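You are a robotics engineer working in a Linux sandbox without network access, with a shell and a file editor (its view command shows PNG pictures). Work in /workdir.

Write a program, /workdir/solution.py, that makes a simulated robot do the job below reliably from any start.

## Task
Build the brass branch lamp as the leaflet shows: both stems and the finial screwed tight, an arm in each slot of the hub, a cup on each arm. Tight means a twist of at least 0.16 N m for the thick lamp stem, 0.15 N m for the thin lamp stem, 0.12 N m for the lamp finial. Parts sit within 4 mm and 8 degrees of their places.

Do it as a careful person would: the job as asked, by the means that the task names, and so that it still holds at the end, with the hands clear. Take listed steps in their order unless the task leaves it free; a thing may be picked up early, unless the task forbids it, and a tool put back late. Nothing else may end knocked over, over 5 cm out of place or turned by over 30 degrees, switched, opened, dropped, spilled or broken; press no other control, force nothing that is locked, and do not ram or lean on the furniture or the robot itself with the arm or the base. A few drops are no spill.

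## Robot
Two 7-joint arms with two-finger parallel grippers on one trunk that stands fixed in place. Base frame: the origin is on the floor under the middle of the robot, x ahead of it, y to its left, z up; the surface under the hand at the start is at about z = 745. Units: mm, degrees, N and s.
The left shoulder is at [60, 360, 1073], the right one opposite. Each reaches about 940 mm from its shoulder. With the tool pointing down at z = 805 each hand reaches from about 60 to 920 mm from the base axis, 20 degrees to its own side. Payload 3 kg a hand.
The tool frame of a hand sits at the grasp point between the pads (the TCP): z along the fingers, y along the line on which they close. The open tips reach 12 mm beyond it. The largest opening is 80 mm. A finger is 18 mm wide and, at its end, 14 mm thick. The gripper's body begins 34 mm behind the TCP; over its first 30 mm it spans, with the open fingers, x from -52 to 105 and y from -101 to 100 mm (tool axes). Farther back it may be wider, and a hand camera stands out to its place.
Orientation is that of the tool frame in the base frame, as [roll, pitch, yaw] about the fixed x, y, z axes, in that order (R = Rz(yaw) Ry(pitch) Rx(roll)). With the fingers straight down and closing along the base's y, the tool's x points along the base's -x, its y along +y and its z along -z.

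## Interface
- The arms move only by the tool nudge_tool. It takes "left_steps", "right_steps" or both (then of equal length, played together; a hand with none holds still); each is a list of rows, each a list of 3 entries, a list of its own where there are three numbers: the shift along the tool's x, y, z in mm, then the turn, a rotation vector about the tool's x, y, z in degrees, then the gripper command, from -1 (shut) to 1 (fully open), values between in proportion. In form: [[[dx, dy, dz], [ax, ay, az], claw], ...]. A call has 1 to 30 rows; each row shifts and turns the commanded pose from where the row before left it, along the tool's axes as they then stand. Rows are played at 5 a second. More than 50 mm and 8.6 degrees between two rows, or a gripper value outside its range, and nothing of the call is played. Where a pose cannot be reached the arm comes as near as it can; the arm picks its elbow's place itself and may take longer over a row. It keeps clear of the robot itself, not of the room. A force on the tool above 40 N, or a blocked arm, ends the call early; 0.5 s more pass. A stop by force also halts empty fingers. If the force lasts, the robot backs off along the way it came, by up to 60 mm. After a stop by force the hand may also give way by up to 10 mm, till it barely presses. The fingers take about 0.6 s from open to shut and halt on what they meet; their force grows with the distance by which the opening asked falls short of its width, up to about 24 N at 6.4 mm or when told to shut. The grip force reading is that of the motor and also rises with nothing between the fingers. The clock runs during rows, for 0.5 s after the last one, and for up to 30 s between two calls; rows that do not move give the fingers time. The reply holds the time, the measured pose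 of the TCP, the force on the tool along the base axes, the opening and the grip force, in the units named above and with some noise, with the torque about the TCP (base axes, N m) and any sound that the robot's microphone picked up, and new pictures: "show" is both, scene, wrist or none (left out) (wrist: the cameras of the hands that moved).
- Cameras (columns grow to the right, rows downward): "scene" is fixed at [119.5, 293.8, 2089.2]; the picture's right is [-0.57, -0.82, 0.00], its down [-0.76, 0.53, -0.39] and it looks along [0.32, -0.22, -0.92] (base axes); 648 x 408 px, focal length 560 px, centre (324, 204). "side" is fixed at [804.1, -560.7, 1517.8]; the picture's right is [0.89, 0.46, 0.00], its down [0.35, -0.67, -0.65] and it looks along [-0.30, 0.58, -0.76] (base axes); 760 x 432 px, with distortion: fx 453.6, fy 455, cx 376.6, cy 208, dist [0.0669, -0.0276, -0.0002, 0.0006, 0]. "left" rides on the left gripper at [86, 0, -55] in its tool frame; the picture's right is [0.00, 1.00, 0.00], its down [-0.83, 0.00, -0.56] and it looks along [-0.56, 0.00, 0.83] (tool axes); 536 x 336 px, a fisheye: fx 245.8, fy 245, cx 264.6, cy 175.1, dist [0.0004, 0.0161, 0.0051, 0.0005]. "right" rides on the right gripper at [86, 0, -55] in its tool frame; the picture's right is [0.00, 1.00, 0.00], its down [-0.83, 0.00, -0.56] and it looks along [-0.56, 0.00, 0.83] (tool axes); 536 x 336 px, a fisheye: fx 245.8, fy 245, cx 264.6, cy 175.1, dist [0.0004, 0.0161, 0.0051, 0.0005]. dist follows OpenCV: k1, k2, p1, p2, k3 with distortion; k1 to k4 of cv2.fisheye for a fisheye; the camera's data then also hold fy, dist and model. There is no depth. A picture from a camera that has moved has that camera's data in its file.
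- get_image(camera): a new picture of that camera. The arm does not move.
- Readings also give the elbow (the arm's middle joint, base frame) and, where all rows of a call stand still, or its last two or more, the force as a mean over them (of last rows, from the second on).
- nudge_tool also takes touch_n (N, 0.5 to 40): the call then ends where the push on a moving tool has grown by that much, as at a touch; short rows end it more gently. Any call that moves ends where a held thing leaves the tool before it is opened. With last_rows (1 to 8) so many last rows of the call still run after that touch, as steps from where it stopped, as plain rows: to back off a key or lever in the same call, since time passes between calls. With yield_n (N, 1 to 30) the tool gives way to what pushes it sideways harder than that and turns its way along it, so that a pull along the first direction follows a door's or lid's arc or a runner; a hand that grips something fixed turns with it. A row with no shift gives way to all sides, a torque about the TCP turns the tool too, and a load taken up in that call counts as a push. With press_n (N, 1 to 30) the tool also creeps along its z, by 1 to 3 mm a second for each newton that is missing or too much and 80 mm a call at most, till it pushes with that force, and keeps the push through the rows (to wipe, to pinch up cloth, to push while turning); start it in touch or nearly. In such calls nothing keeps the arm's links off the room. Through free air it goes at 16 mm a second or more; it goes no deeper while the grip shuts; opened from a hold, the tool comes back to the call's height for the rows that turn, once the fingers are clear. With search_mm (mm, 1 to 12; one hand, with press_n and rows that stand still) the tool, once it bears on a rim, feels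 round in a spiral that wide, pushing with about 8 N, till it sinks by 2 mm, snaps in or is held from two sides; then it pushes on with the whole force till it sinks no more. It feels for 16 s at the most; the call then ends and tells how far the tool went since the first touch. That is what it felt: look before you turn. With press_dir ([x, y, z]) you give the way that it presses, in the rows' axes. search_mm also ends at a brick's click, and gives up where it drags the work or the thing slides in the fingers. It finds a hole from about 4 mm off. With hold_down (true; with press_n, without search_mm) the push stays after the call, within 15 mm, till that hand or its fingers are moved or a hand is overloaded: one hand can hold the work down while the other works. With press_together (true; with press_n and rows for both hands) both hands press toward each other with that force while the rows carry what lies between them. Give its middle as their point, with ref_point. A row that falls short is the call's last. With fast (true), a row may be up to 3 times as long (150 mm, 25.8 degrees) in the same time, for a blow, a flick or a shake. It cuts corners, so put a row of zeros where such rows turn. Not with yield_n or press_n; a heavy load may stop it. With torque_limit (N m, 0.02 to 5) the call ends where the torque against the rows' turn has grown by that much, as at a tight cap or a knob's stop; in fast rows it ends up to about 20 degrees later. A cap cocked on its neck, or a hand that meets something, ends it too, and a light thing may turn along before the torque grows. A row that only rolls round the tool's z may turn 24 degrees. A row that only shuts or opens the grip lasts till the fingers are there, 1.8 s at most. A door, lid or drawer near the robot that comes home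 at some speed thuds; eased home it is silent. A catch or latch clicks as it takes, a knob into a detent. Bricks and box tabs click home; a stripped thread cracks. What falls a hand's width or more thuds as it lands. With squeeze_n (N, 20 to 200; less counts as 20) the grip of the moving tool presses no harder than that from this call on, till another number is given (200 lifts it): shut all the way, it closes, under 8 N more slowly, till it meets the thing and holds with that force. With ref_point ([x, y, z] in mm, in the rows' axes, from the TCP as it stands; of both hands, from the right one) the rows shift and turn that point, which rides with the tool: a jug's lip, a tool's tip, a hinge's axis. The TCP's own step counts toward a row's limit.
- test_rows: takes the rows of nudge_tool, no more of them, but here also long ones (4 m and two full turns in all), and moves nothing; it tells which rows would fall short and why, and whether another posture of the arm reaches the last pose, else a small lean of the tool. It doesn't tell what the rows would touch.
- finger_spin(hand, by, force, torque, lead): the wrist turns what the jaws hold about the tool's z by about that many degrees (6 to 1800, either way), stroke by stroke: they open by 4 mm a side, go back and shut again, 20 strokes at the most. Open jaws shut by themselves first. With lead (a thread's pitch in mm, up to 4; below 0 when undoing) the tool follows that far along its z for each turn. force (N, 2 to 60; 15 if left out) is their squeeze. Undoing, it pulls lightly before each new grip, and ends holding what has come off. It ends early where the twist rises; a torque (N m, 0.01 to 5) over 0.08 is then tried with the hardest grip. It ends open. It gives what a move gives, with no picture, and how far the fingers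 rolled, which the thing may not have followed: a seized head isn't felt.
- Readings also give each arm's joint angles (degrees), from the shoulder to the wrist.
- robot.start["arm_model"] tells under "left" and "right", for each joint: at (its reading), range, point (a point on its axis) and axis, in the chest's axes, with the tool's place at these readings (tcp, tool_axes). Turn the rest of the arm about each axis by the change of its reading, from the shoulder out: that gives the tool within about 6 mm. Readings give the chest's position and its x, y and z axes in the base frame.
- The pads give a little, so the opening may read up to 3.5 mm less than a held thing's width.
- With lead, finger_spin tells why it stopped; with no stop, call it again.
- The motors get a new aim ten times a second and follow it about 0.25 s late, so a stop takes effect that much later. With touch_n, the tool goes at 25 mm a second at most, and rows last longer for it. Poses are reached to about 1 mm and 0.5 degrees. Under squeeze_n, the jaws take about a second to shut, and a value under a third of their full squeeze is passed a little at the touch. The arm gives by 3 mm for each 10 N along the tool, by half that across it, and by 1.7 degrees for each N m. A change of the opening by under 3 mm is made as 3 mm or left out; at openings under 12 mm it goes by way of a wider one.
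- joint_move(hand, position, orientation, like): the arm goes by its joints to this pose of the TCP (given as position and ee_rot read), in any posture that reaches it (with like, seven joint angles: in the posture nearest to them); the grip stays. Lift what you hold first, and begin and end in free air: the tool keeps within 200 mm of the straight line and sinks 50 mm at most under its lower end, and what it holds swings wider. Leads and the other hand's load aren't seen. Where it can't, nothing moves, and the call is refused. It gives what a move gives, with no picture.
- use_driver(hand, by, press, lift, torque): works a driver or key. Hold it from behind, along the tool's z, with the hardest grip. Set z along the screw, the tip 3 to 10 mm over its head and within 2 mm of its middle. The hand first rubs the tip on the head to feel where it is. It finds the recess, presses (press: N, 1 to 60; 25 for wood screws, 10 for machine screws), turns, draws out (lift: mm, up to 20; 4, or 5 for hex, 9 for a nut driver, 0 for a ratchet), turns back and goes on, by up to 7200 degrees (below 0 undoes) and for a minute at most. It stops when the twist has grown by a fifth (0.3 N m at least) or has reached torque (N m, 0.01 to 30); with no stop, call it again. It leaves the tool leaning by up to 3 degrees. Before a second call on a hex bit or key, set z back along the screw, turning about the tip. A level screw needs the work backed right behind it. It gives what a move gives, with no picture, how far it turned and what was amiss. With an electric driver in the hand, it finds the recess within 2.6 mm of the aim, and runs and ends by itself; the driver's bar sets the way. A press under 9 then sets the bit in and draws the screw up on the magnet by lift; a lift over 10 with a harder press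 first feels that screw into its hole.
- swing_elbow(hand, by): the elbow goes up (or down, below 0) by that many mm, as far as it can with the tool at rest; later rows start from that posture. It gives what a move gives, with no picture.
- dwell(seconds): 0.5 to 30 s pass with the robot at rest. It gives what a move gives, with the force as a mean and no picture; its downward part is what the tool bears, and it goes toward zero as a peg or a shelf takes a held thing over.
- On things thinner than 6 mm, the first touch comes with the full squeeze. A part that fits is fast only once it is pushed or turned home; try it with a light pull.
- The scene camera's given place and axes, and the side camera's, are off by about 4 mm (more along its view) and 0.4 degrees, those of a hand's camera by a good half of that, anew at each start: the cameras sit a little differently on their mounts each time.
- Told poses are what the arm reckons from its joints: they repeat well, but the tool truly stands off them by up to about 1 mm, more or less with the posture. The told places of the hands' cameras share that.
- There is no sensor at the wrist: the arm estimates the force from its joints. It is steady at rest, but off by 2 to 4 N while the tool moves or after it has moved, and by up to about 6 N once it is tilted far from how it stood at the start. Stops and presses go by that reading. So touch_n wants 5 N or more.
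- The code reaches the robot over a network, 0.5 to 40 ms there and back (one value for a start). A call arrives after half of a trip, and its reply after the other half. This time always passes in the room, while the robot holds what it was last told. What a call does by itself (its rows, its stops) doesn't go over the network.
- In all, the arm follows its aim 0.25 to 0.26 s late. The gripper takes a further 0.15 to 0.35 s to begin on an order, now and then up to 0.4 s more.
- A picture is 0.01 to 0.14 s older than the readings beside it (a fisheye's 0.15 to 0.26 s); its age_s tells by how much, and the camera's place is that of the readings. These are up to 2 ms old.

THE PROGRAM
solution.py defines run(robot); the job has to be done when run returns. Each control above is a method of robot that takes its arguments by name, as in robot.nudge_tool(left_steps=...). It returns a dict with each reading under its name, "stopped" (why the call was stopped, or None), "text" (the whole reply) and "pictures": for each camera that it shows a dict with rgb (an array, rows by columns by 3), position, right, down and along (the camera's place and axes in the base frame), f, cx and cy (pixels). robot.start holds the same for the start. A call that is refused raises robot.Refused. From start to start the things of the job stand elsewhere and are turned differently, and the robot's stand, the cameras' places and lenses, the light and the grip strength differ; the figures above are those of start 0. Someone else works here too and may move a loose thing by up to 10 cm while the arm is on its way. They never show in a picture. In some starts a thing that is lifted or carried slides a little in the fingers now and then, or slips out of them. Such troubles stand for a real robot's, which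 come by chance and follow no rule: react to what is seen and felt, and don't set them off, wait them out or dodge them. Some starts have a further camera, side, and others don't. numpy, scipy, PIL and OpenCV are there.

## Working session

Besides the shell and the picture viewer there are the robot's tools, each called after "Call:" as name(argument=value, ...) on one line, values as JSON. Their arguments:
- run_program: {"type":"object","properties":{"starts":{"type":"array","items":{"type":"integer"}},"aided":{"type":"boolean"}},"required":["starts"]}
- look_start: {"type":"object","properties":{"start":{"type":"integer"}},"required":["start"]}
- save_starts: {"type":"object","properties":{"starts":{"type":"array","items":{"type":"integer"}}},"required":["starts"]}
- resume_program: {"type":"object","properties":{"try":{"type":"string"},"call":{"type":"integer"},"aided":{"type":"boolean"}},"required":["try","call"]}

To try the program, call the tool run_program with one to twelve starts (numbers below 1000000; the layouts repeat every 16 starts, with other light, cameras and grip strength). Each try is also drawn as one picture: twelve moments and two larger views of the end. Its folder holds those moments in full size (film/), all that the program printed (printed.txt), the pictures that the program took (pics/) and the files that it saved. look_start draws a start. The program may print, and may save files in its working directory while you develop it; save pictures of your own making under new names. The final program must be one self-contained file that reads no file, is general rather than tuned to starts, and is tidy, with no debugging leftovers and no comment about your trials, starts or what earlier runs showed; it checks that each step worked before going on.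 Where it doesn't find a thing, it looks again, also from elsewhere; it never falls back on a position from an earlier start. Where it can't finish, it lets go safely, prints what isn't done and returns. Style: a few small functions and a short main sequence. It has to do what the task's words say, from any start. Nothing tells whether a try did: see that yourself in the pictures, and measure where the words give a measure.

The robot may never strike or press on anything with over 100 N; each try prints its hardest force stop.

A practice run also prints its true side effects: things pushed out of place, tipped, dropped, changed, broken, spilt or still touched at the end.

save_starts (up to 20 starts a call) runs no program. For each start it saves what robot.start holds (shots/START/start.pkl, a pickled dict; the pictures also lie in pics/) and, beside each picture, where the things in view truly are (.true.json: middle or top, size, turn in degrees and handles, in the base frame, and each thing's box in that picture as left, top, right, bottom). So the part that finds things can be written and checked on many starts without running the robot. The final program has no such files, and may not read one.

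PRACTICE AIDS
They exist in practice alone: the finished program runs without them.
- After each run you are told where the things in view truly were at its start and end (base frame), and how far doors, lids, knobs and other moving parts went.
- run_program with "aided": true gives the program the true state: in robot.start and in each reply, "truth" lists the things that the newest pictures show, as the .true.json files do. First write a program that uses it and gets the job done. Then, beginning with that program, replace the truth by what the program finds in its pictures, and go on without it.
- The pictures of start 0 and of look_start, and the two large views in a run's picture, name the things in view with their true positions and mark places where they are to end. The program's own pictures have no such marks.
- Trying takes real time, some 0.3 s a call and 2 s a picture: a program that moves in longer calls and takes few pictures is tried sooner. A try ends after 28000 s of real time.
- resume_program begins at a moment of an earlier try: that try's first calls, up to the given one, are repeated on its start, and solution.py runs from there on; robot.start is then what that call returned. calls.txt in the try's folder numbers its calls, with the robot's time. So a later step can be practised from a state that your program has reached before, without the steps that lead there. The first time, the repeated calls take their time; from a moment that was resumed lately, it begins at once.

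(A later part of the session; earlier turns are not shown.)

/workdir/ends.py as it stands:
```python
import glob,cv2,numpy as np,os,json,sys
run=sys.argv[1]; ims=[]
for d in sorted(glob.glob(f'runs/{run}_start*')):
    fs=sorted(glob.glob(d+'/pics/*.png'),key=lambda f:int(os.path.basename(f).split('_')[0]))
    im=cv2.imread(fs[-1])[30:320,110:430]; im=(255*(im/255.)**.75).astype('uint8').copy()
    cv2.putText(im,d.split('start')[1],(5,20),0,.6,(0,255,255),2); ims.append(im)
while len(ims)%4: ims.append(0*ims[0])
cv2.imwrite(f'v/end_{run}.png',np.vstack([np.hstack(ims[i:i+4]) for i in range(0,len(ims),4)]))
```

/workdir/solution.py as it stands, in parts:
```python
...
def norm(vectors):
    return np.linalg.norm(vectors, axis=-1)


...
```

Call:
run_program(starts=[208,209,210,211,228,230,231,232,235,237,238,239])

```text
start 208: the program ran to its end; ended at 1382 s after 620 calls; force stops 0; side effects: none; picture: runs/061_start208/film.png
truly, at the start (base frame, mm): slotted lamp hub middle [741.0, -61.0, 764.0], turned -90.0 degrees; lamp arm middle [541.0, 164.0, 758.0], turned 100.0 degrees; lamp arm middle [606.0, 277.0, 776.0], turned -90.0 degrees; lamp arm middle [661.0, 277.0, 776.0], turned -90.0 degrees; lamp arm middle [716.0, 277.0, 776.0], turned -90.0 degrees; lamp arm middle [771.0, 277.0, 776.0], turned -90.0 degrees; wick cup middle [539.0, -208.0, 766.0], turned 165.0 degrees; wick cup middle [651.0, -226.0, 766.0], turned 109.0 degrees; wick cup middle [737.0, -251.0, 766.0], turned -107.0 degrees; wick cup middle [551.0, -275.0, 766.0], turned -159.0 degrees; wick cup middle [737.0, -127.0, 766.0], turned 16.0 degrees; top dish middle [597.0, 439.0, 765.0], turned -173.0 degrees; thick lamp stem middle [624.0, -163.0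, 770.0], turned 11.0 degrees; thin lamp stem middle [571.0, -40.0, 765.0], turned -154.0 degrees; lamp finial middle [559.0, -95.0, 765.0], turned 66.0 degrees; lamp foot middle [691.0, 79.0, 773.0], turned -90.0 degrees
truly, at the end (base frame, mm): slotted lamp hub middle [645.0, 79.0, 856.0], turned -30.0 degrees; lamp arm middle [683.0, 38.0, 870.0], turned -48.0 degrees; lamp arm middle [639.0, 136.0, 870.0], turned 96.0 degrees; lamp arm middle [697.0, 103.0, 870.0], turned 24.0 degrees; lamp arm middle [590.0, 91.0, 870.0], turned 168.0 degrees; lamp arm middle [617.0, 30.0, 870.0], turned -120.0 degrees; wick cup middle [636.0, 170.0, 895.0], turned 150.0 degrees; wick cup middle [556.0, 99.0, 895.0], turned 77.0 degrees; wick cup middle [706.0, 13.0, 895.0], turned -32.0 degrees; wick cup middle [728.0, 117.0, 895.0], turned 6.0 degrees; wick cup middle [600.0, 1.0, 895.0], turned 113.0 degrees; top dish middle [645.0, 80.0, 941.0], turned 73.0 degrees; thick lamp stem middle [645.0, 79.0, 830.0], turned 59.0 degrees; thin lamp stem middle [645.0, 79.0, 914.0], turned -74.0 degrees; lamp finial middle [645.0, 79.0, 977.0], turned -150.0 degrees; teacloth middle [695.0, 583.0, 768.0], its own corners [[662.0, 568.0, 745.0], [731.0, 512.0, 746.0], [775.0, 652.0, 746.0], [605.0, 635.0, 746.0]], 29% lying open
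The lamp is built.

start 209: the program ran to its end; ended at 1454 s after 672 calls; force stops 0; side effects: none; picture: runs/061_start209/film.png
truly, at the start (base frame, mm): slotted lamp hub middle [765.0, -100.0, 764.0], turned -170.0 degrees; lamp arm middle [545.0, 289.0, 767.0], turned 162.0 degrees; lamp arm middle [548.0, 217.0, 758.0], turned -156.0 degrees; lamp arm middle [520.0, 75.0, 756.0], turned 17.0 degrees; lamp arm middle [716.0, 277.0, 776.0], turned -90.0 degrees; lamp arm middle [790.0, 281.0, 758.0], turned -119.0 degrees; wick cup middle [516.0, -134.0, 766.0], turned -103.0 degrees; wick cup middle [744.0, -269.0, 766.0], turned 166.0 degrees; wick cup middle [536.0, -44.0, 766.0], turned 116.0 degrees; wick cup middle [529.0, -271.0, 766.0], turned -35.0 degrees; wick cup middle [621.0, -284.0, 766.0], turned -29.0 degrees; top dish middle [562.0, 411.0, 765.0], turned 157.0 degrees; thick lamp stem middle [612.0, -179.0, 770.0], turned 131.0 degrees; thin lamp stem middle [675.0, -120.0, 765.0], turned -57.0 degrees; lamp finial middle [603.0, -79.0, 765.0], turned 67.0 degrees; lamp foot middle [691.0, 79.0, 773.0], turned -90.0 degrees
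truly, at the end (base frame, mm): slotted lamp hub middle [649.0, 78.0, 856.0], turned -175.0 degrees; lamp arm middle [594.0, 90.0, 870.0], turned 167.0 degrees; lamp arm middle [687.0, 35.0, 870.0], turned -49.0 degrees; lamp arm middle [701.0, 100.0, 870.0], turned 23.0 degrees; lamp arm middle [644.0, 134.0, 870.0], turned 95.0 degrees; lamp arm middle [620.0, 29.0, 870.0], turned -120.0 degrees; wick cup middle [640.0, 168.0, 895.0], turned -67.0 degrees; wick cup middle [603.0, -1.0, 895.0], turned -139.0 degrees; wick cup middle [732.0, 114.0, 895.0], turned -66.0 degrees; wick cup middle [560.0, 98.0, 895.0], turned -33.0 degrees; wick cup middle [709.0, 10.0, 895.0], turned 138.0 degrees; top dish middle [649.0, 78.0, 941.0], turned 43.0 degrees; thick lamp stem middle [649.0, 78.0, 830.0], turned 52.0 degrees; thin lamp stem middle [649.0, 78.0, 914.0], turned -87.0 degrees; lamp finial middle [649.0, 78.0, 977.0], turned 80.0 degrees; teacloth middle [695.0, 583.0, 768.0], its own corners [[662.0, 568.0, 745.0], [731.0, 512.0, 746.0], [775.0, 652.0, 746.0], [605.0, 634.0, 746.0]], 29% lying open
The lamp is built.

start 210: the program ran to its end; ended at 1496 s after 712 calls; force stops 0; side effects: none; picture: runs/061_start210/film.png
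truly, at the start (base frame, mm): slotted lamp hub middle [524.0, -46.0, 764.0], turned -16.0 degrees; lamp arm middle [524.0, 382.0, 755.0], turned -123.0 degrees; lamp arm middle [543.0, 177.0, 758.0], turned -135.0 degrees; lamp arm middle [661.0, 327.0, 776.0], turned -90.0 degrees; lamp arm middle [716.0, 327.0, 776.0], turned -90.0 degrees; lamp arm middle [586.0, 261.0, 758.0], turned -147.0 degrees; wick cup middle [514.0, -148.0, 766.0], turned -5.0 degrees; wick cup middle [739.0, -238.0, 766.0], turned 48.0 degrees; wick cup middle [761.0, -1.0, 766.0], turned 45.0 degrees; wick cup middle [746.0, -144.0, 766.0], turned 47.0 degrees; wick cup middle [666.0, -225.0, 766.0], turned -86.0 degrees; top dish middle [599.0, 495.0, 765.0], turned -148.0 degrees; thick lamp stem middle [533.0, -212.0, 770.0], turned 53.0 degrees; thin lamp stem middle [663.0, -46.0, 765.0], turned 154.0 degrees; lamp finial middle [622.0, -6.0, 765.0], turned -130.0 degrees; green parts board middle [671.0, 129.0, 759.0], turned -90.0 degrees
truly, at the end (base frame, mm): slotted lamp hub middle [646.0, 130.0, 856.0], turned -36.0 degrees; lamp arm middle [592.0, 148.0, 870.0], turned 162.0 degrees; lamp arm middle [613.0, 85.0, 870.0], turned -126.0 degrees; lamp arm middle [700.0, 148.0, 870.0], turned 18.0 degrees; lamp arm middle [646.0, 187.0, 870.0], turned 90.0 degrees; lamp arm middle [680.0, 84.0, 870.0], turned -54.0 degrees; wick cup middle [646.0, 221.0, 895.0], turned -38.0 degrees; wick cup middle [593.0, 57.0, 895.0], turned 36.0 degrees; wick cup middle [560.0, 158.0, 895.0], turned -146.0 degrees; wick cup middle [699.0, 57.0, 895.0], turned -144.0 degrees; wick cup middle [732.0, 158.0, 895.0], turned 108.0 degrees; top dish middle [646.0, 130.0, 941.0], turned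 133.0 degrees; thick lamp stem middle [646.0, 130.0, 830.0], turned -90.0 degrees; thin lamp stem middle [646.0, 130.0, 914.0], turned 134.0 degrees; lamp finial middle [646.0, 130.0, 977.0], turned 85.0 degrees; teacloth middle [695.0, 633.0, 768.0], its own corners [[662.0, 618.0, 745.0], [731.0, 562.0, 746.0], [775.0, 702.0, 746.0], [605.0, 684.0, 746.0]], 29% lying open
The lamp is built.

start 211: the program ran to its end; ended at 1421 s after 653 calls; force stops 0; side effects: none; picture: runs/061_start211/film.png
truly, at the start (base frame, mm): slotted lamp hub middle [641.0, -61.0, 764.0], turned -90.0 degrees; lamp arm middle [463.0, 205.0, 758.0], turned 155.0 degrees; lamp arm middle [418.0, 435.0, 755.0], turned -92.0 degrees; lamp arm middle [561.0, 277.0, 776.0], turned -90.0 degrees; lamp arm middle [616.0, 277.0, 776.0], turned -90.0 degrees; lamp arm middle [674.0, 412.0, 758.0], turned -87.0 degrees; wick cup middle [429.0, -170.0, 766.0], turned -45.0 degrees; wick cup middle [528.0, -194.0, 766.0], turned -13.0 degrees; wick cup middle [662.0, -170.0, 766.0], turned -21.0 degrees; wick cup middle [414.0, -257.0, 766.0], turned -44.0 degrees; wick cup middle [629.0, -263.0, 766.0], turned 26.0 degrees; top dish middle [480.0, 420.0, 765.0], turned -7.0 degrees; thick lamp stem middle [595.0, -127.0, 770.0], turned -64.0 degrees; thin lamp stem middle [453.0, -47.0, 765.0], turned 157.0 degrees; lamp finial middle [669.0, -110.0, 765.0], turned 6.0 degrees; lamp foot middle [591.0, 79.0, 773.0], turned -90.0 degrees
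truly, at the end (base frame, mm): slotted lamp hub middle [591.0, 79.0, 856.0], turned 126.0 degrees; lamp arm middle [574.0, 133.0, 870.0], turned 108.0 degrees; lamp arm middle [637.0, 112.0, 870.0], turned 36.0 degrees; lamp arm middle [534.0, 79.0, 870.0], turned 180.0 degrees; lamp arm middle [573.0, 25.0, 870.0], turned -109.0 degrees; lamp arm middle [636.0, 45.0, 870.0], turned -36.0 degrees; wick cup middle [664.0, 132.0, 895.0], turned -164.0 degrees; wick cup middle [500.0, 79.0, 895.0], turned 17.0 degrees; wick cup middle [562.0, -7.0, 895.0], turned 54.0 degrees; wick cup middle [563.0, 165.0, 895.0], turned 16.0 degrees; wick cup middle [664.0, 25.0, 895.0], turned 125.0 degrees; top dish middle [591.0, 79.0, 941.0], turned 13.0 degrees; thick lamp stem middle [591.0, 79.0, 830.0], turned -92.0 degrees; thin lamp stem middle [591.0, 79.0, 914.0], turned -79.0 degrees; lamp finial middle [591.0, 79.0, 977.0], turned -84.0 degrees; teacloth middle [595.0, 583.0, 768.0], its own corners [[562.0, 568.0, 745.0], [631.0, 512.0, 746.0], [675.0, 652.0, 746.0], [505.0, 635.0, 746.0]], 29% lying open
The lamp is built.

start 228: the program ran to its end; ended at 1424 s after 677 calls; force stops 0; side effects: none; picture: runs/061_start228/film.png
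truly, at the start (base frame, mm): slotted lamp hub middle [597.0, -61.0, 764.0], turned 156.0 degrees; lamp arm middle [417.0, 283.0, 758.0], turned 120.0 degrees; lamp arm middle [486.0, 315.0, 778.0], turned 176.0 degrees; lamp arm middle [634.0, 333.0, 774.0], turned -40.0 degrees; lamp arm middle [462.0, 246.0, 758.0], turned -95.0 degrees; lamp arm middle [486.0, 149.0, 758.0], turned -150.0 degrees; wick cup middle [426.0, -167.0, 766.0], turned -157.0 degrees; wick cup middle [542.0, -149.0, 766.0], turned 69.0 degrees; wick cup middle [661.0, -164.0, 766.0], turned 123.0 degrees; wick cup middle [501.0, -271.0, 766.0], turned -90.0 degrees; wick cup middle [553.0, -232.0, 766.0], turned -76.0 degrees; top dish middle [522.0, 389.0, 765.0], turned 82.0 degrees; thick lamp stem middle [614.0, -272.0, 770.0], turned -52.0 degrees; thin lamp stem middle [531.0, -111.0, 800.0], turned -90.0 degrees; lamp finial middle [429.0, -47.0, 765.0], turned -178.0 degrees; lamp leaflet middle [839.0, 113.0, 878.0], turned -91.0 degrees
truly, at the end (base frame, mm): slotted lamp hub middle [590.0, 79.0, 856.0], turned -162.0 degrees; lamp arm middle [637.0, 112.0, 870.0], turned 36.0 degrees; lamp arm middle [573.0, 25.0, 870.0], turned -108.0 degrees; lamp arm middle [534.0, 79.0, 870.0], turned 180.0 degrees; lamp arm middle [574.0, 133.0, 870.0], turned 108.0 degrees; lamp arm middle [636.0, 45.0, 870.0], turned -37.0 degrees; wick cup middle [563.0, 166.0, 895.0], turned 160.0 degrees; wick cup middle [500.0, 79.0, 895.0], turned 123.0 degrees; wick cup middle [663.0, 25.0, 895.0], turned -92.0 degrees; wick cup middle [664.0, 132.0, 895.0], turned -92.0 degrees; wick cup middle [562.0, -7.0, 895.0], turned -17.0 degrees; top dish middle [591.0, 79.0, 941.0], turned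 150.0 degrees; thick lamp stem middle [591.0, 79.0, 830.0], turned -91.0 degrees; thin lamp stem middle [591.0, 79.0, 914.0], turned -126.0 degrees; lamp finial middle [591.0, 79.0, 977.0], turned -116.0 degrees; teacloth middle [595.0, 583.0, 768.0], its own corners [[562.0, 568.0, 745.0], [631.0, 512.0, 746.0], [675.0, 652.0, 746.0], [505.0, 635.0, 746.0]], 29% lying open
Setback: the hub was not gripped
The lamp is built.

start 230: the program ran to its end; ended at 1507 s after 737 calls; force stops 0; side effects: none; picture: runs/061_start230/film.png
truly, at the start (base frame, mm): slotted lamp hub middle [651.0, -122.0, 764.0], turned 92.0 degrees; lamp arm middle [458.0, 125.0, 754.0], turned -1.0 degrees; lamp arm middle [695.0, 320.0, 758.0], turned -4.0 degrees; lamp arm middle [474.0, 53.0, 758.0], turned -85.0 degrees; lamp arm middle [666.0, 227.0, 776.0], turned -90.0 degrees; lamp arm middle [721.0, 227.0, 776.0], turned -90.0 degrees; wick cup middle [462.0, -206.0, 766.0], turned 14.0 degrees; wick cup middle [591.0, -241.0, 766.0], turned -90.0 degrees; wick cup middle [703.0, -220.0, 766.0], turned 149.0 degrees; wick cup middle [472.0, -297.0, 766.0], turned -138.0 degrees; wick cup middle [631.0, -321.0, 766.0], turned -90.0 degrees; top dish middle [510.0, 380.0, 765.0], turned -16.0 degrees; thick lamp stem middle [555.0, -292.0, 770.0], turned 100.0 degrees; thin lamp stem middle [676.0, -336.0, 765.0], turned 110.0 degrees; lamp finial middle [525.0, -177.0, 765.0], turned 56.0 degrees; green parts board middle [621.0, 29.0, 759.0], turned -90.0 degrees
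truly, at the end (base frame, mm): slotted lamp hub middle [641.0, 29.0, 856.0], turned 127.0 degrees; lamp arm middle [688.0, -3.0, 870.0], turned -35.0 degrees; lamp arm middle [625.0, -25.0, 870.0], turned -107.0 degrees; lamp arm middle [687.0, 63.0, 870.0], turned 37.0 degrees; lamp arm middle [623.0, 83.0, 870.0], turned 109.0 degrees; lamp arm middle [585.0, 29.0, 870.0], turned -179.0 degrees; wick cup middle [613.0, 115.0, 895.0], turned 16.0 degrees; wick cup middle [614.0, -58.0, 895.0], turned -89.0 degrees; wick cup middle [716.0, -23.0, 895.0], turned -17.0 degrees; wick cup middle [714.0, 83.0, 895.0], turned -164.0 degrees; wick cup middle [551.0, 28.0, 895.0], turned 163.0 degrees; top dish middle [641.0, 30.0, 941.0], turned 64.0 degrees; thick lamp stem middle [641.0, 30.0, 830.0], turned -92.0 degrees; thin lamp stem middle [641.0, 30.0, 914.0], turned -88.0 degrees; lamp finial middle [641.0, 30.0, 977.0], turned 70.0 degrees; teacloth middle [645.0, 533.0, 768.0], its own corners [[612.0, 518.0, 745.0], [681.0, 462.0, 746.0], [725.0, 602.0, 746.0], [555.0, 585.0, 746.0]], 29% lying open
Setback: the arm does not go in
Setback: the left arm was stopped on its way
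The lamp is built.

start 231: the program ran to its end; ended at 1593 s after 770 calls; force stops 0; side effects: none; picture: runs/061_start231/film.png
truly, at the start (base frame, mm): slotted lamp hub middle [707.0, -79.0, 764.0], turned 45.0 degrees; lamp arm middle [514.0, 225.0, 755.0], turned 36.0 degrees; lamp arm middle [606.0, 277.0, 776.0], turned -90.0 degrees; lamp arm middle [528.0, 177.0, 758.0], turned -99.0 degrees; lamp arm middle [798.0, 431.0, 758.0], turned -140.0 degrees; lamp arm middle [814.0, 265.0, 758.0], turned 117.0 degrees; wick cup middle [535.0, -194.0, 766.0], turned 92.0 degrees; wick cup middle [641.0, -191.0, 766.0], turned -90.0 degrees; wick cup middle [729.0, -166.0, 766.0], turned -25.0 degrees; wick cup middle [564.0, -288.0, 766.0], turned 163.0 degrees; wick cup middle [689.0, -289.0, 766.0], turned -6.0 degrees; top dish middle [578.0, 436.0, 765.0], turned 50.0 degrees; thick lamp stem middle [637.0, -234.0, 770.0], turned 91.0 degrees; thin lamp stem middle [605.0, -42.0, 765.0], turned 45.0 degrees; lamp finial middle [609.0, -101.0, 765.0], turned 141.0 degrees; lamp foot middle [691.0, 79.0, 773.0], turned -90.0 degrees
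truly, at the end (base frame, mm): slotted lamp hub middle [648.0, 81.0, 856.0], turned 110.0 degrees; lamp arm middle [684.0, 37.0, 870.0], turned -52.0 degrees; lamp arm middle [646.0, 138.0, 870.0], turned 92.0 degrees; lamp arm middle [701.0, 101.0, 870.0], turned 20.0 degrees; lamp arm middle [617.0, 34.0, 870.0], turned -124.0 degrees; lamp arm middle [594.0, 96.0, 870.0], turned 164.0 degrees; wick cup middle [645.0, 172.0, 895.0], turned 74.0 degrees; wick cup middle [598.0, 5.0, 895.0], turned -68.0 degrees; wick cup middle [705.0, 10.0, 895.0], turned 110.0 degrees; wick cup middle [733.0, 113.0, 895.0], turned 3.0 degrees; wick cup middle [561.0, 105.0, 895.0], turned -105.0 degrees; top dish middle [649.0, 81.0, 941.0], turned -88.0 degrees; thick lamp stem middle [648.0, 81.0, 830.0], turned -90.0 degrees; thin lamp stem middle [648.0, 81.0, 914.0], turned -73.0 degrees; lamp finial middle [648.0, 81.0, 977.0], turned -148.0 degrees; teacloth middle [695.0, 583.0, 768.0], its own corners [[662.0, 568.0, 745.0], [731.0, 512.0, 746.0], [775.0, 652.0, 746.0], [605.0, 635.0, 746.0]], 29% lying open
Setback: the arm was not gripped
Setback: the arm was not gripped
The lamp is built.

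start 232: the program ran to its end; ended at 1398 s after 654 calls; force stops 0; side effects: none; picture: runs/061_start232/film.png
truly, at the start (base frame, mm): slotted lamp hub middle [705.0, -218.0, 764.0], turned -171.0 degrees; lamp arm middle [465.0, 149.0, 756.0], turned 46.0 degrees; lamp arm middle [739.0, 364.0, 758.0], turned -91.0 degrees; lamp arm middle [517.0, 7.0, 758.0], turned 171.0 degrees; lamp arm middle [487.0, 117.0, 757.0], turned 44.0 degrees; lamp arm middle [721.0, 227.0, 776.0], turned -90.0 degrees; wick cup middle [554.0, -148.0, 766.0], turned -20.0 degrees; wick cup middle [504.0, -332.0, 766.0], turned 49.0 degrees; wick cup middle [462.0, -162.0, 766.0], turned -106.0 degrees; wick cup middle [471.0, -231.0, 766.0], turned -87.0 degrees; wick cup middle [631.0, -321.0, 766.0], turned -90.0 degrees; top dish middle [539.0, 379.0, 765.0], turned -36.0 degrees; thick lamp stem middle [521.0, -101.0, 798.0], turned -90.0 degrees; thin lamp stem middle [673.0, -346.0, 765.0], turned 0.0 degrees; lamp finial middle [580.0, -225.0, 765.0], turned 82.0 degrees; lamp foot middle [641.0, 29.0, 773.0], turned -90.0 degrees
truly, at the end (base frame, mm): slotted lamp hub middle [640.0, 28.0, 856.0], turned -18.0 degrees; lamp arm middle [686.0, 61.0, 870.0], turned 36.0 degrees; lamp arm middle [622.0, -26.0, 870.0], turned -108.0 degrees; lamp arm middle [685.0, -5.0, 870.0], turned -36.0 degrees; lamp arm middle [622.0, 82.0, 870.0], turned 108.0 degrees; lamp arm middle [583.0, 28.0, 870.0], turned 180.0 degrees; wick cup middle [713.0, -25.0, 895.0], turned 56.0 degrees; wick cup middle [549.0, 28.0, 895.0], turned 54.0 degrees; wick cup middle [612.0, 115.0, 895.0], turned -53.0 degrees; wick cup middle [713.0, 82.0, 895.0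], turned -126.0 degrees; wick cup middle [612.0, -58.0, 895.0], turned -162.0 degrees; top dish middle [639.0, 28.0, 941.0], turned -118.0 degrees; thick lamp stem middle [639.0, 28.0, 830.0], turned -1.0 degrees; thin lamp stem middle [639.0, 28.0, 914.0], turned -93.0 degrees; lamp finial middle [639.0, 28.0, 977.0], turned 42.0 degrees; teacloth middle [645.0, 533.0, 768.0], its own corners [[612.0, 518.0, 745.0], [681.0, 462.0, 746.0], [725.0, 602.0, 746.0], [555.0, 584.0, 746.0]], 29% lying open
Setback: the dish is not where it was
The lamp is built.

start 235: the program ran to its end; ended at 1471 s after 671 calls; force stops 0; side effects: none; picture: runs/061_start235/film.png
truly, at the start (base frame, mm): slotted lamp hub middle [718.0, -152.0, 764.0], turned -67.0 degrees; lamp arm middle [513.0, 274.0, 756.0], turned 84.0 degrees; lamp arm middle [540.0, 214.0, 767.0], turned -133.0 degrees; lamp arm middle [518.0, 143.0, 756.0], turned -4.0 degrees; lamp arm middle [716.0, 227.0, 776.0], turned -90.0 degrees; lamp arm middle [771.0, 227.0, 776.0], turned -90.0 degrees; wick cup middle [523.0, -169.0, 766.0], turned 80.0 degrees; wick cup middle [654.0, -304.0, 766.0], turned -161.0 degrees; wick cup middle [762.0, -234.0, 766.0], turned -127.0 degrees; wick cup middle [567.0, -323.0, 766.0], turned 65.0 degrees; wick cup middle [752.0, -315.0, 766.0], turned 125.0 degrees; top dish middle [596.0, 366.0, 765.0], turned -111.0 degrees; thick lamp stem middle [571.0, -101.0, 798.0], turned -90.0 degrees; thin lamp stem middle [631.0, -161.0, 800.0], turned -90.0 degrees; lamp finial middle [612.0, -92.0, 765.0], turned 39.0 degrees; green parts board middle [671.0, 29.0, 759.0], turned -90.0 degrees
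truly, at the end (base frame, mm): slotted lamp hub middle [648.0, 30.0, 856.0], turned 119.0 degrees; lamp arm middle [637.0, 86.0, 870.0], turned 101.0 degrees; lamp arm middle [690.0, -8.0, 870.0], turned -43.0 degrees; lamp arm middle [697.0, 58.0, 870.0], turned 29.0 degrees; lamp arm middle [592.0, 37.0, 870.0], turned 173.0 degrees; lamp arm middle [624.0, -21.0, 870.0], turned -115.0 degrees; wick cup middle [631.0, 119.0, 895.0], turned 86.0 degrees; wick cup middle [558.0, 41.0, 895.0], turned -172.0 degrees; wick cup middle [610.0, -52.0, 895.0], turned -71.0 degrees; wick cup middle [727.0, 75.0, 895.0], turned -97.0 degrees; wick cup middle [715.0, -32.0, 895.0], turned -132.0 degrees; top dish middle [648.0, 31.0, 941.0], turned 140.0 degrees; thick lamp stem middle [648.0, 30.0, 830.0], turned -13.0 degrees; thin lamp stem middle [648.0, 30.0, 914.0], turned -110.0 degrees; lamp finial middle [648.0, 30.0, 977.0], turned -146.0 degrees; teacloth middle [695.0, 533.0, 768.0], its own corners [[662.0, 518.0, 745.0], [731.0, 462.0, 746.0], [775.0, 602.0, 746.0], [605.0, 584.0, 746.0]], 29% lying open
The lamp is built.

start 237: the program ran to its end; ended at 1468 s after 696 calls; force stops 0; side effects: none; picture: runs/061_start237/film.png
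truly, at the start (base frame, mm): slotted lamp hub middle [625.0, -1.0, 764.0], turned -25.0 degrees; lamp arm middle [565.0, 325.0, 758.0], turned 67.0 degrees; lamp arm middle [476.0, 140.0, 758.0], turned -51.0 degrees; lamp arm middle [536.0, 207.0, 758.0], turned 162.0 degrees; lamp arm middle [489.0, 467.0, 758.0], turned -56.0 degrees; lamp arm middle [692.0, 386.0, 758.0], turned -65.0 degrees; wick cup middle [465.0, -127.0, 766.0], turned -1.0 degrees; wick cup middle [591.0, -141.0, 766.0], turned -90.0 degrees; wick cup middle [703.0, -96.0, 766.0], turned -131.0 degrees; wick cup middle [546.0, -195.0, 766.0], turned -109.0 degrees; wick cup middle [692.0, -226.0, 766.0], turned -98.0 degrees; top dish middle [557.0, 472.0, 765.0], turned 73.0 degrees; thick lamp stem middle [497.0, 7.0, 770.0], turned 160.0 degrees; thin lamp stem middle [546.0, -56.0, 765.0], turned 61.0 degrees; lamp finial middle [634.0, -213.0, 765.0], turned -167.0 degrees; lamp foot middle [641.0, 129.0, 773.0], turned -90.0 degrees
truly, at the end (base frame, mm): slotted lamp hub middle [640.0, 131.0, 856.0], turned 107.0 degrees; lamp arm middle [586.0, 149.0, 870.0], turned 161.0 degrees; lamp arm middle [694.0, 148.0, 870.0], turned 17.0 degrees; lamp arm middle [641.0, 187.0, 870.0], turned 89.0 degrees; lamp arm middle [673.0, 84.0, 870.0], turned -55.0 degrees; lamp arm middle [606.0, 85.0, 870.0], turned -127.0 degrees; wick cup middle [642.0, 221.0, 895.0], turned -71.0 degrees; wick cup middle [554.0, 160.0, 895.0], turned -110.0 degrees; wick cup middle [585.0, 58.0, 895.0], turned -74.0 degrees; wick cup middle [727.0, 158.0, 895.0], turned -145.0 degrees; wick cup middle [692.0, 56.0, 895.0], turned -41.0 degrees; top dish middle [640.0, 131.0, 941.0], turned 61.0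 degrees; thick lamp stem middle [640.0, 131.0, 830.0], turned -90.0 degrees; thin lamp stem middle [640.0, 131.0, 914.0], turned 125.0 degrees; lamp finial middle [640.0, 131.0, 977.0], turned -97.0 degrees; teacloth middle [645.0, 633.0, 768.0], its own corners [[612.0, 618.0, 745.0], [681.0, 562.0, 746.0], [725.0, 702.0, 746.0], [555.0, 685.0, 746.0]], 29% lying open
Setback: the arm does not sit right
Setback: the arm jams in its slot
The lamp is built.

start 238: the program ran to its end; ended at 1460 s after 681 calls; force stops 0; side effects: none; picture: runs/061_start238/film.png
truly, at the start (base frame, mm): slotted lamp hub middle [663.0, -46.0, 764.0], turned -65.0 degrees; lamp arm middle [420.0, 213.0, 767.0], turned 97.0 degrees; lamp arm middle [417.0, 132.0, 757.0], turned -57.0 degrees; lamp arm middle [518.0, 279.0, 758.0], turned 9.0 degrees; lamp arm middle [616.0, 277.0, 776.0], turned -90.0 degrees; lamp arm middle [671.0, 277.0, 776.0], turned -90.0 degrees; wick cup middle [440.0, -201.0, 766.0], turned -179.0 degrees; wick cup middle [574.0, -178.0, 766.0], turned 53.0 degrees; wick cup middle [659.0, -179.0, 766.0], turned 45.0 degrees; wick cup middle [475.0, -290.0, 766.0], turned 127.0 degrees; wick cup middle [581.0, -271.0, 766.0], turned -90.0 degrees; top dish middle [527.0, 398.0, 765.0], turned -27.0 degrees; thick lamp stem middle [516.0, -38.0, 770.0], turned -121.0 degrees; thin lamp stem middle [593.0, -110.0, 765.0], turned 38.0 degrees; lamp finial middle [664.0, -270.0, 765.0], turned 172.0 degrees; lamp foot middle [591.0, 79.0, 773.0], turned -90.0 degrees
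truly, at the end (base frame, mm): slotted lamp hub middle [588.0, 79.0, 856.0], turned -91.0 degrees; lamp arm middle [634.0, 46.0, 870.0], turned -37.0 degrees; lamp arm middle [635.0, 112.0, 870.0], turned 35.0 degrees; lamp arm middle [570.0, 26.0, 870.0], turned -109.0 degrees; lamp arm middle [572.0, 134.0, 870.0], turned 107.0 degrees; lamp arm middle [532.0, 80.0, 870.0], turned 179.0 degrees; wick cup middle [562.0, 166.0, 895.0], turned 157.0 degrees; wick cup middle [498.0, 81.0, 895.0], turned -98.0 degrees; wick cup middle [662.0, 25.0, 895.0], turned 169.0 degrees; wick cup middle [663.0, 132.0, 895.0], turned 161.0 degrees; wick cup middle [560.0, -7.0, 895.0], turned -125.0 degrees; top dish middle [589.0, 79.0, 941.0], turned 42.0 degrees; thick lamp stem middle [589.0, 79.0, 830.0], turned -112.0 degrees; thin lamp stem middle [589.0, 79.0, 914.0], turned -98.0 degrees; lamp finial middle [589.0, 79.0, 977.0], turned -102.0 degrees; teacloth middle [595.0, 583.0, 768.0], its own corners [[562.0, 568.0, 745.0], [631.0, 512.0, 746.0], [675.0, 652.0, 746.0], [505.0, 635.0, 746.0]], 29% lying open
Setback: the arm has slipped out
The lamp is built.

start 239: the program ran to its end; ended at 1687 s after 810 calls; force stops 0; side effects: none; picture: runs/061_start239/film.png
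truly, at the start (base frame, mm): slotted lamp hub middle [585.0, -103.0, 764.0], turned 3.0 degrees; lamp arm middle [479.0, 161.0, 758.0], turned 134.0 degrees; lamp arm middle [556.0, 227.0, 776.0], turned -90.0 degrees; lamp arm middle [611.0, 227.0, 776.0], turned -90.0 degrees; lamp arm middle [688.0, 289.0, 758.0], turned 107.0 degrees; lamp arm middle [468.0, 116.0, 756.0], turned -27.0 degrees; wick cup middle [470.0, -339.0, 766.0], turned 165.0 degrees; wick cup middle [696.0, -239.0, 766.0], turned -109.0 degrees; wick cup middle [710.0, -164.0, 766.0], turned -8.0 degrees; wick cup middle [597.0, -183.0, 766.0], turned -97.0 degrees; wick cup middle [687.0, -323.0, 766.0], turned 55.0 degrees; top dish middle [591.0, 359.0, 765.0], turned -90.0 degrees; thick lamp stem middle [518.0, -178.0, 770.0], turned 127.0 degrees; thin lamp stem middle [628.0, -245.0, 765.0], turned 130.0 degrees; lamp finial middle [472.0, -276.0, 765.0], turned 104.0 degrees; lamp foot middle [641.0, 29.0, 773.0], turned -90.0 degrees
truly, at the end (base frame, mm): slotted lamp hub middle [642.0, 30.0, 856.0], turned -90.0 degrees; lamp arm middle [625.0, -25.0, 870.0], turned -108.0 degrees; lamp arm middle [688.0, -4.0, 870.0], turned -36.0 degrees; lamp arm middle [624.0, 83.0, 870.0], turned 108.0 degrees; lamp arm middle [585.0, 30.0, 870.0], turned -180.0 degrees; lamp arm middle [688.0, 63.0, 870.0], turned 36.0 degrees; wick cup middle [715.0, 83.0, 895.0], turned -20.0 degrees; wick cup middle [614.0, -57.0, 895.0], turned -83.0 degrees; wick cup middle [716.0, -24.0, 895.0], turned 124.0 degrees; wick cup middle [614.0, 116.0, 895.0], turned 160.0 degrees; wick cup middle [551.0, 30.0, 895.0], turned -52.0 degrees; top dish middle [642.0, 30.0, 941.0], turned -29.0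 degrees; thick lamp stem middle [642.0, 30.0, 830.0], turned 58.0 degrees; thin lamp stem middle [642.0, 30.0, 914.0], turned 86.0 degrees; lamp finial middle [642.0, 30.0, 977.0], turned 78.0 degrees; teacloth middle [645.0, 533.0, 768.0], its own corners [[612.0, 518.0, 745.0], [681.0, 462.0, 746.0], [725.0, 602.0, 746.0], [555.0, 585.0, 746.0]], 29% lying open
Setback: the arm does not go in
Setback: the cup has slipped out
The lamp is built.
```

```bash
cd /workdir; python3 ends.py 061; cmp solution.py runs/061_start239/solution.py && echo same file; grep -nE "open\(|pickle|truth|DEV|log\(" solution.py | head; python3 - <<'E'
import numpy as np
D={208:((645,79,-30),[(683,38,-48),(639,136,96),(697,103,24),(590,91,168),(617,30,-120)],[(636,170),(556,99),(706,13),(728,117),(600,1)],(691,79)),
209:((649,78,-175),[(594,90,167),(687,35,-49),(701,100,23),(644,134,95),(620,29,-120)],[(640,168),(603,-1),(732,114),(560,98),(709,10)],(691,79)),
210:((646,130,-36),[(592,148,162),(613,85,-126),(700,148,18),(646,187,90),(680,84,-54)],[(646,221),(593,57),(560,158),(699,57),(732,158)],(691,129)),
211:((591,79,126),[(574,133,108),(637,112,36),(534,79,180),(573,25,-109),(636,45,-36)],[(664,132),(500,79),(562,-7),(563,165),(664,25)],(591,79)),
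228:((590,79,-162),[(637,112,36),(573,25,-108),(534,79,180),(574,133,108),(636,45,-37)],[(563,166),(500,79),(663,25),(664,132),(562,-7)],(591,79)),
230:((641,29,127),[(688,-3,-35),(625,-25,-107),(687,63,37),(623,83,109),(585,29,-179)],[(613,115),(614,-58),(716,-23),(714,83),(551,28)],(641,29)),
231:((648,81,110),[(684,37,-52),(646,138,92),(701,101,20),(617,34,-124),(594,96,164)],[(645,172),(598,5),(705,10),(733,113),(561,105)],(691,79)),
232:((640,28,-18),[(686,61,36),(622,-26,-108),(685,-5,-36),(622,82,108),(583,28,180)],[(713,-25),(549,28),(612,115),(713,82),(612,-58)],(641,29)),
235:((648,30,119),[(637,86,101),(690,-8,-43),(697,58,29),(592,37,173),(624,-21,-115)],[(631,119),(558,41),(610,-52),(727,75),(715,-32)],(691,29)),
237:((640,131,107),[(586,149,161),(694,148,17),(641,187,89),(673,84,-55),(606,85,-127)],[(642,221),(554,160),(585,58),(727,158),(692,56)],(641,129)),
238:((588,79,-91),[(634,46,-37),(635,112,35),(570,26,-109),(572,134,107),(532,80,179)],[(562,166),(498,81),(662,25),(663,132),(560,-7)],(591,79)),
239:((642,30,-90),[(625,-25,-108),(688,-4,-36),(624,83,108),(585,30,-180),(688,63,36)],[(715,83),(614,-57),(716,-24),(614,116),(551,30)],(641,29))}
for s,(h,A,C,f) in D.items():
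    ang=np.radians(h[2]-18+72*np.arange(5)); u=np.c_[np.cos(ang),np.sin(ang)]; c=np.array(h[:2])
    e=lambda P,r:max(min(np.linalg.norm(np.array(p[:2])-q) for p in P) for q in c+r*u)
    print(s,'arm %.1f mm %.0f deg, cup %.1f mm, lamp moved %.0f mm'%(e(A,56.5),max(abs((a[2]-h[2]+18+36)%72-36) for a in A),e(C,90.5),np.linalg.norm(c-f)))
E
```

```text
same file
208 arm 1.1 mm 0 deg, cup 1.3 mm, lamp moved 46 mm
209 arm 1.0 mm 1 deg, cup 1.6 mm, lamp moved 42 mm
210 arm 0.8 mm 0 deg, cup 0.5 mm, lamp moved 45 mm
211 arm 1.1 mm 1 deg, cup 1.0 mm, lamp moved 0 mm
228 arm 1.5 mm 1 deg, cup 1.3 mm, lamp moved 1 mm
230 arm 1.1 mm 0 deg, cup 1.5 mm, lamp moved 0 mm
231 arm 1.3 mm 0 deg, cup 1.3 mm, lamp moved 43 mm
232 arm 0.7 mm 0 deg, cup 0.9 mm, lamp moved 1 mm
235 arm 0.9 mm 0 deg, cup 1.1 mm, lamp moved 43 mm
237 arm 0.9 mm 0 deg, cup 0.9 mm, lamp moved 2 mm
238 arm 1.3 mm 0 deg, cup 1.8 mm, lamp moved 3 mm
239 arm 1.3 mm 0 deg, cup 1.1 mm, lamp moved 1 mm
```

View /workdir/v/end_061.png

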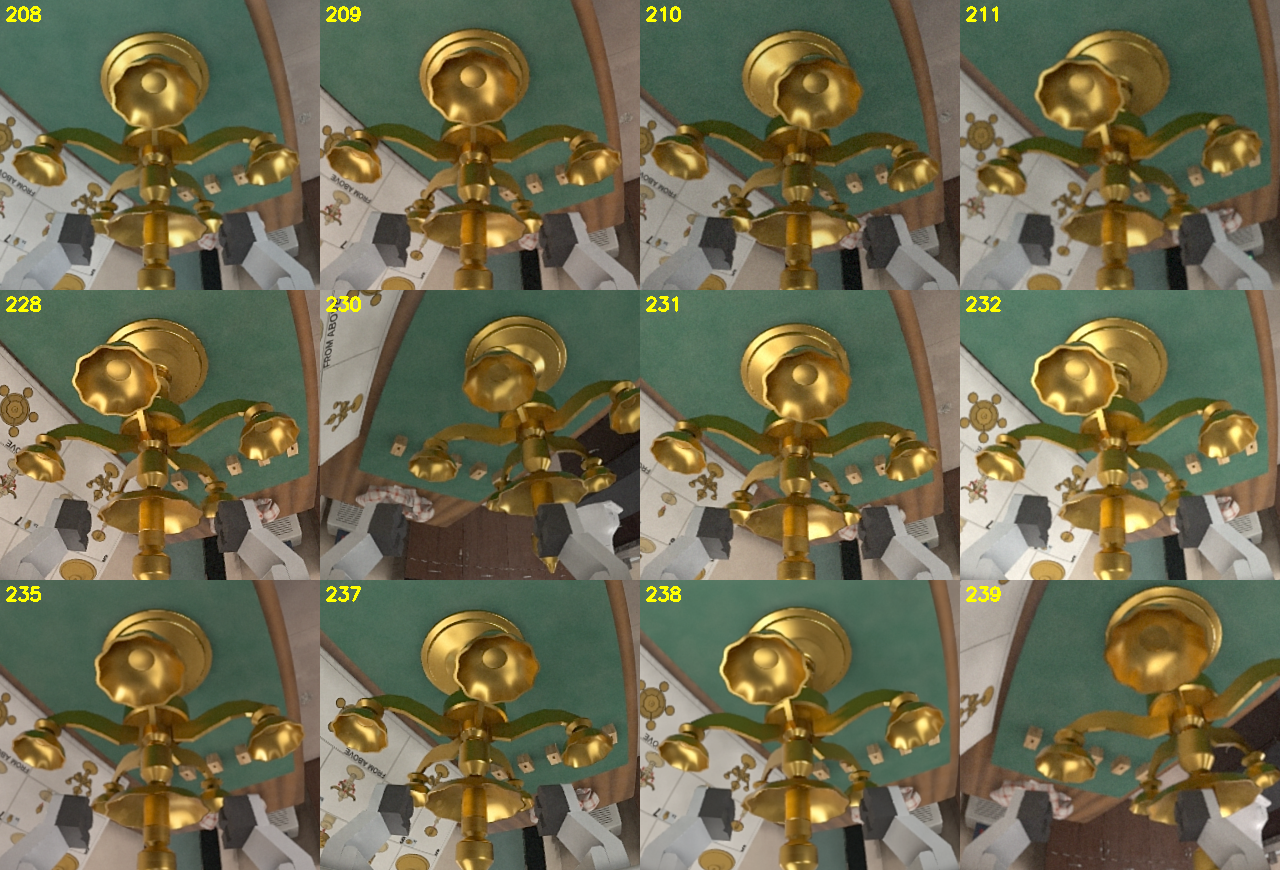

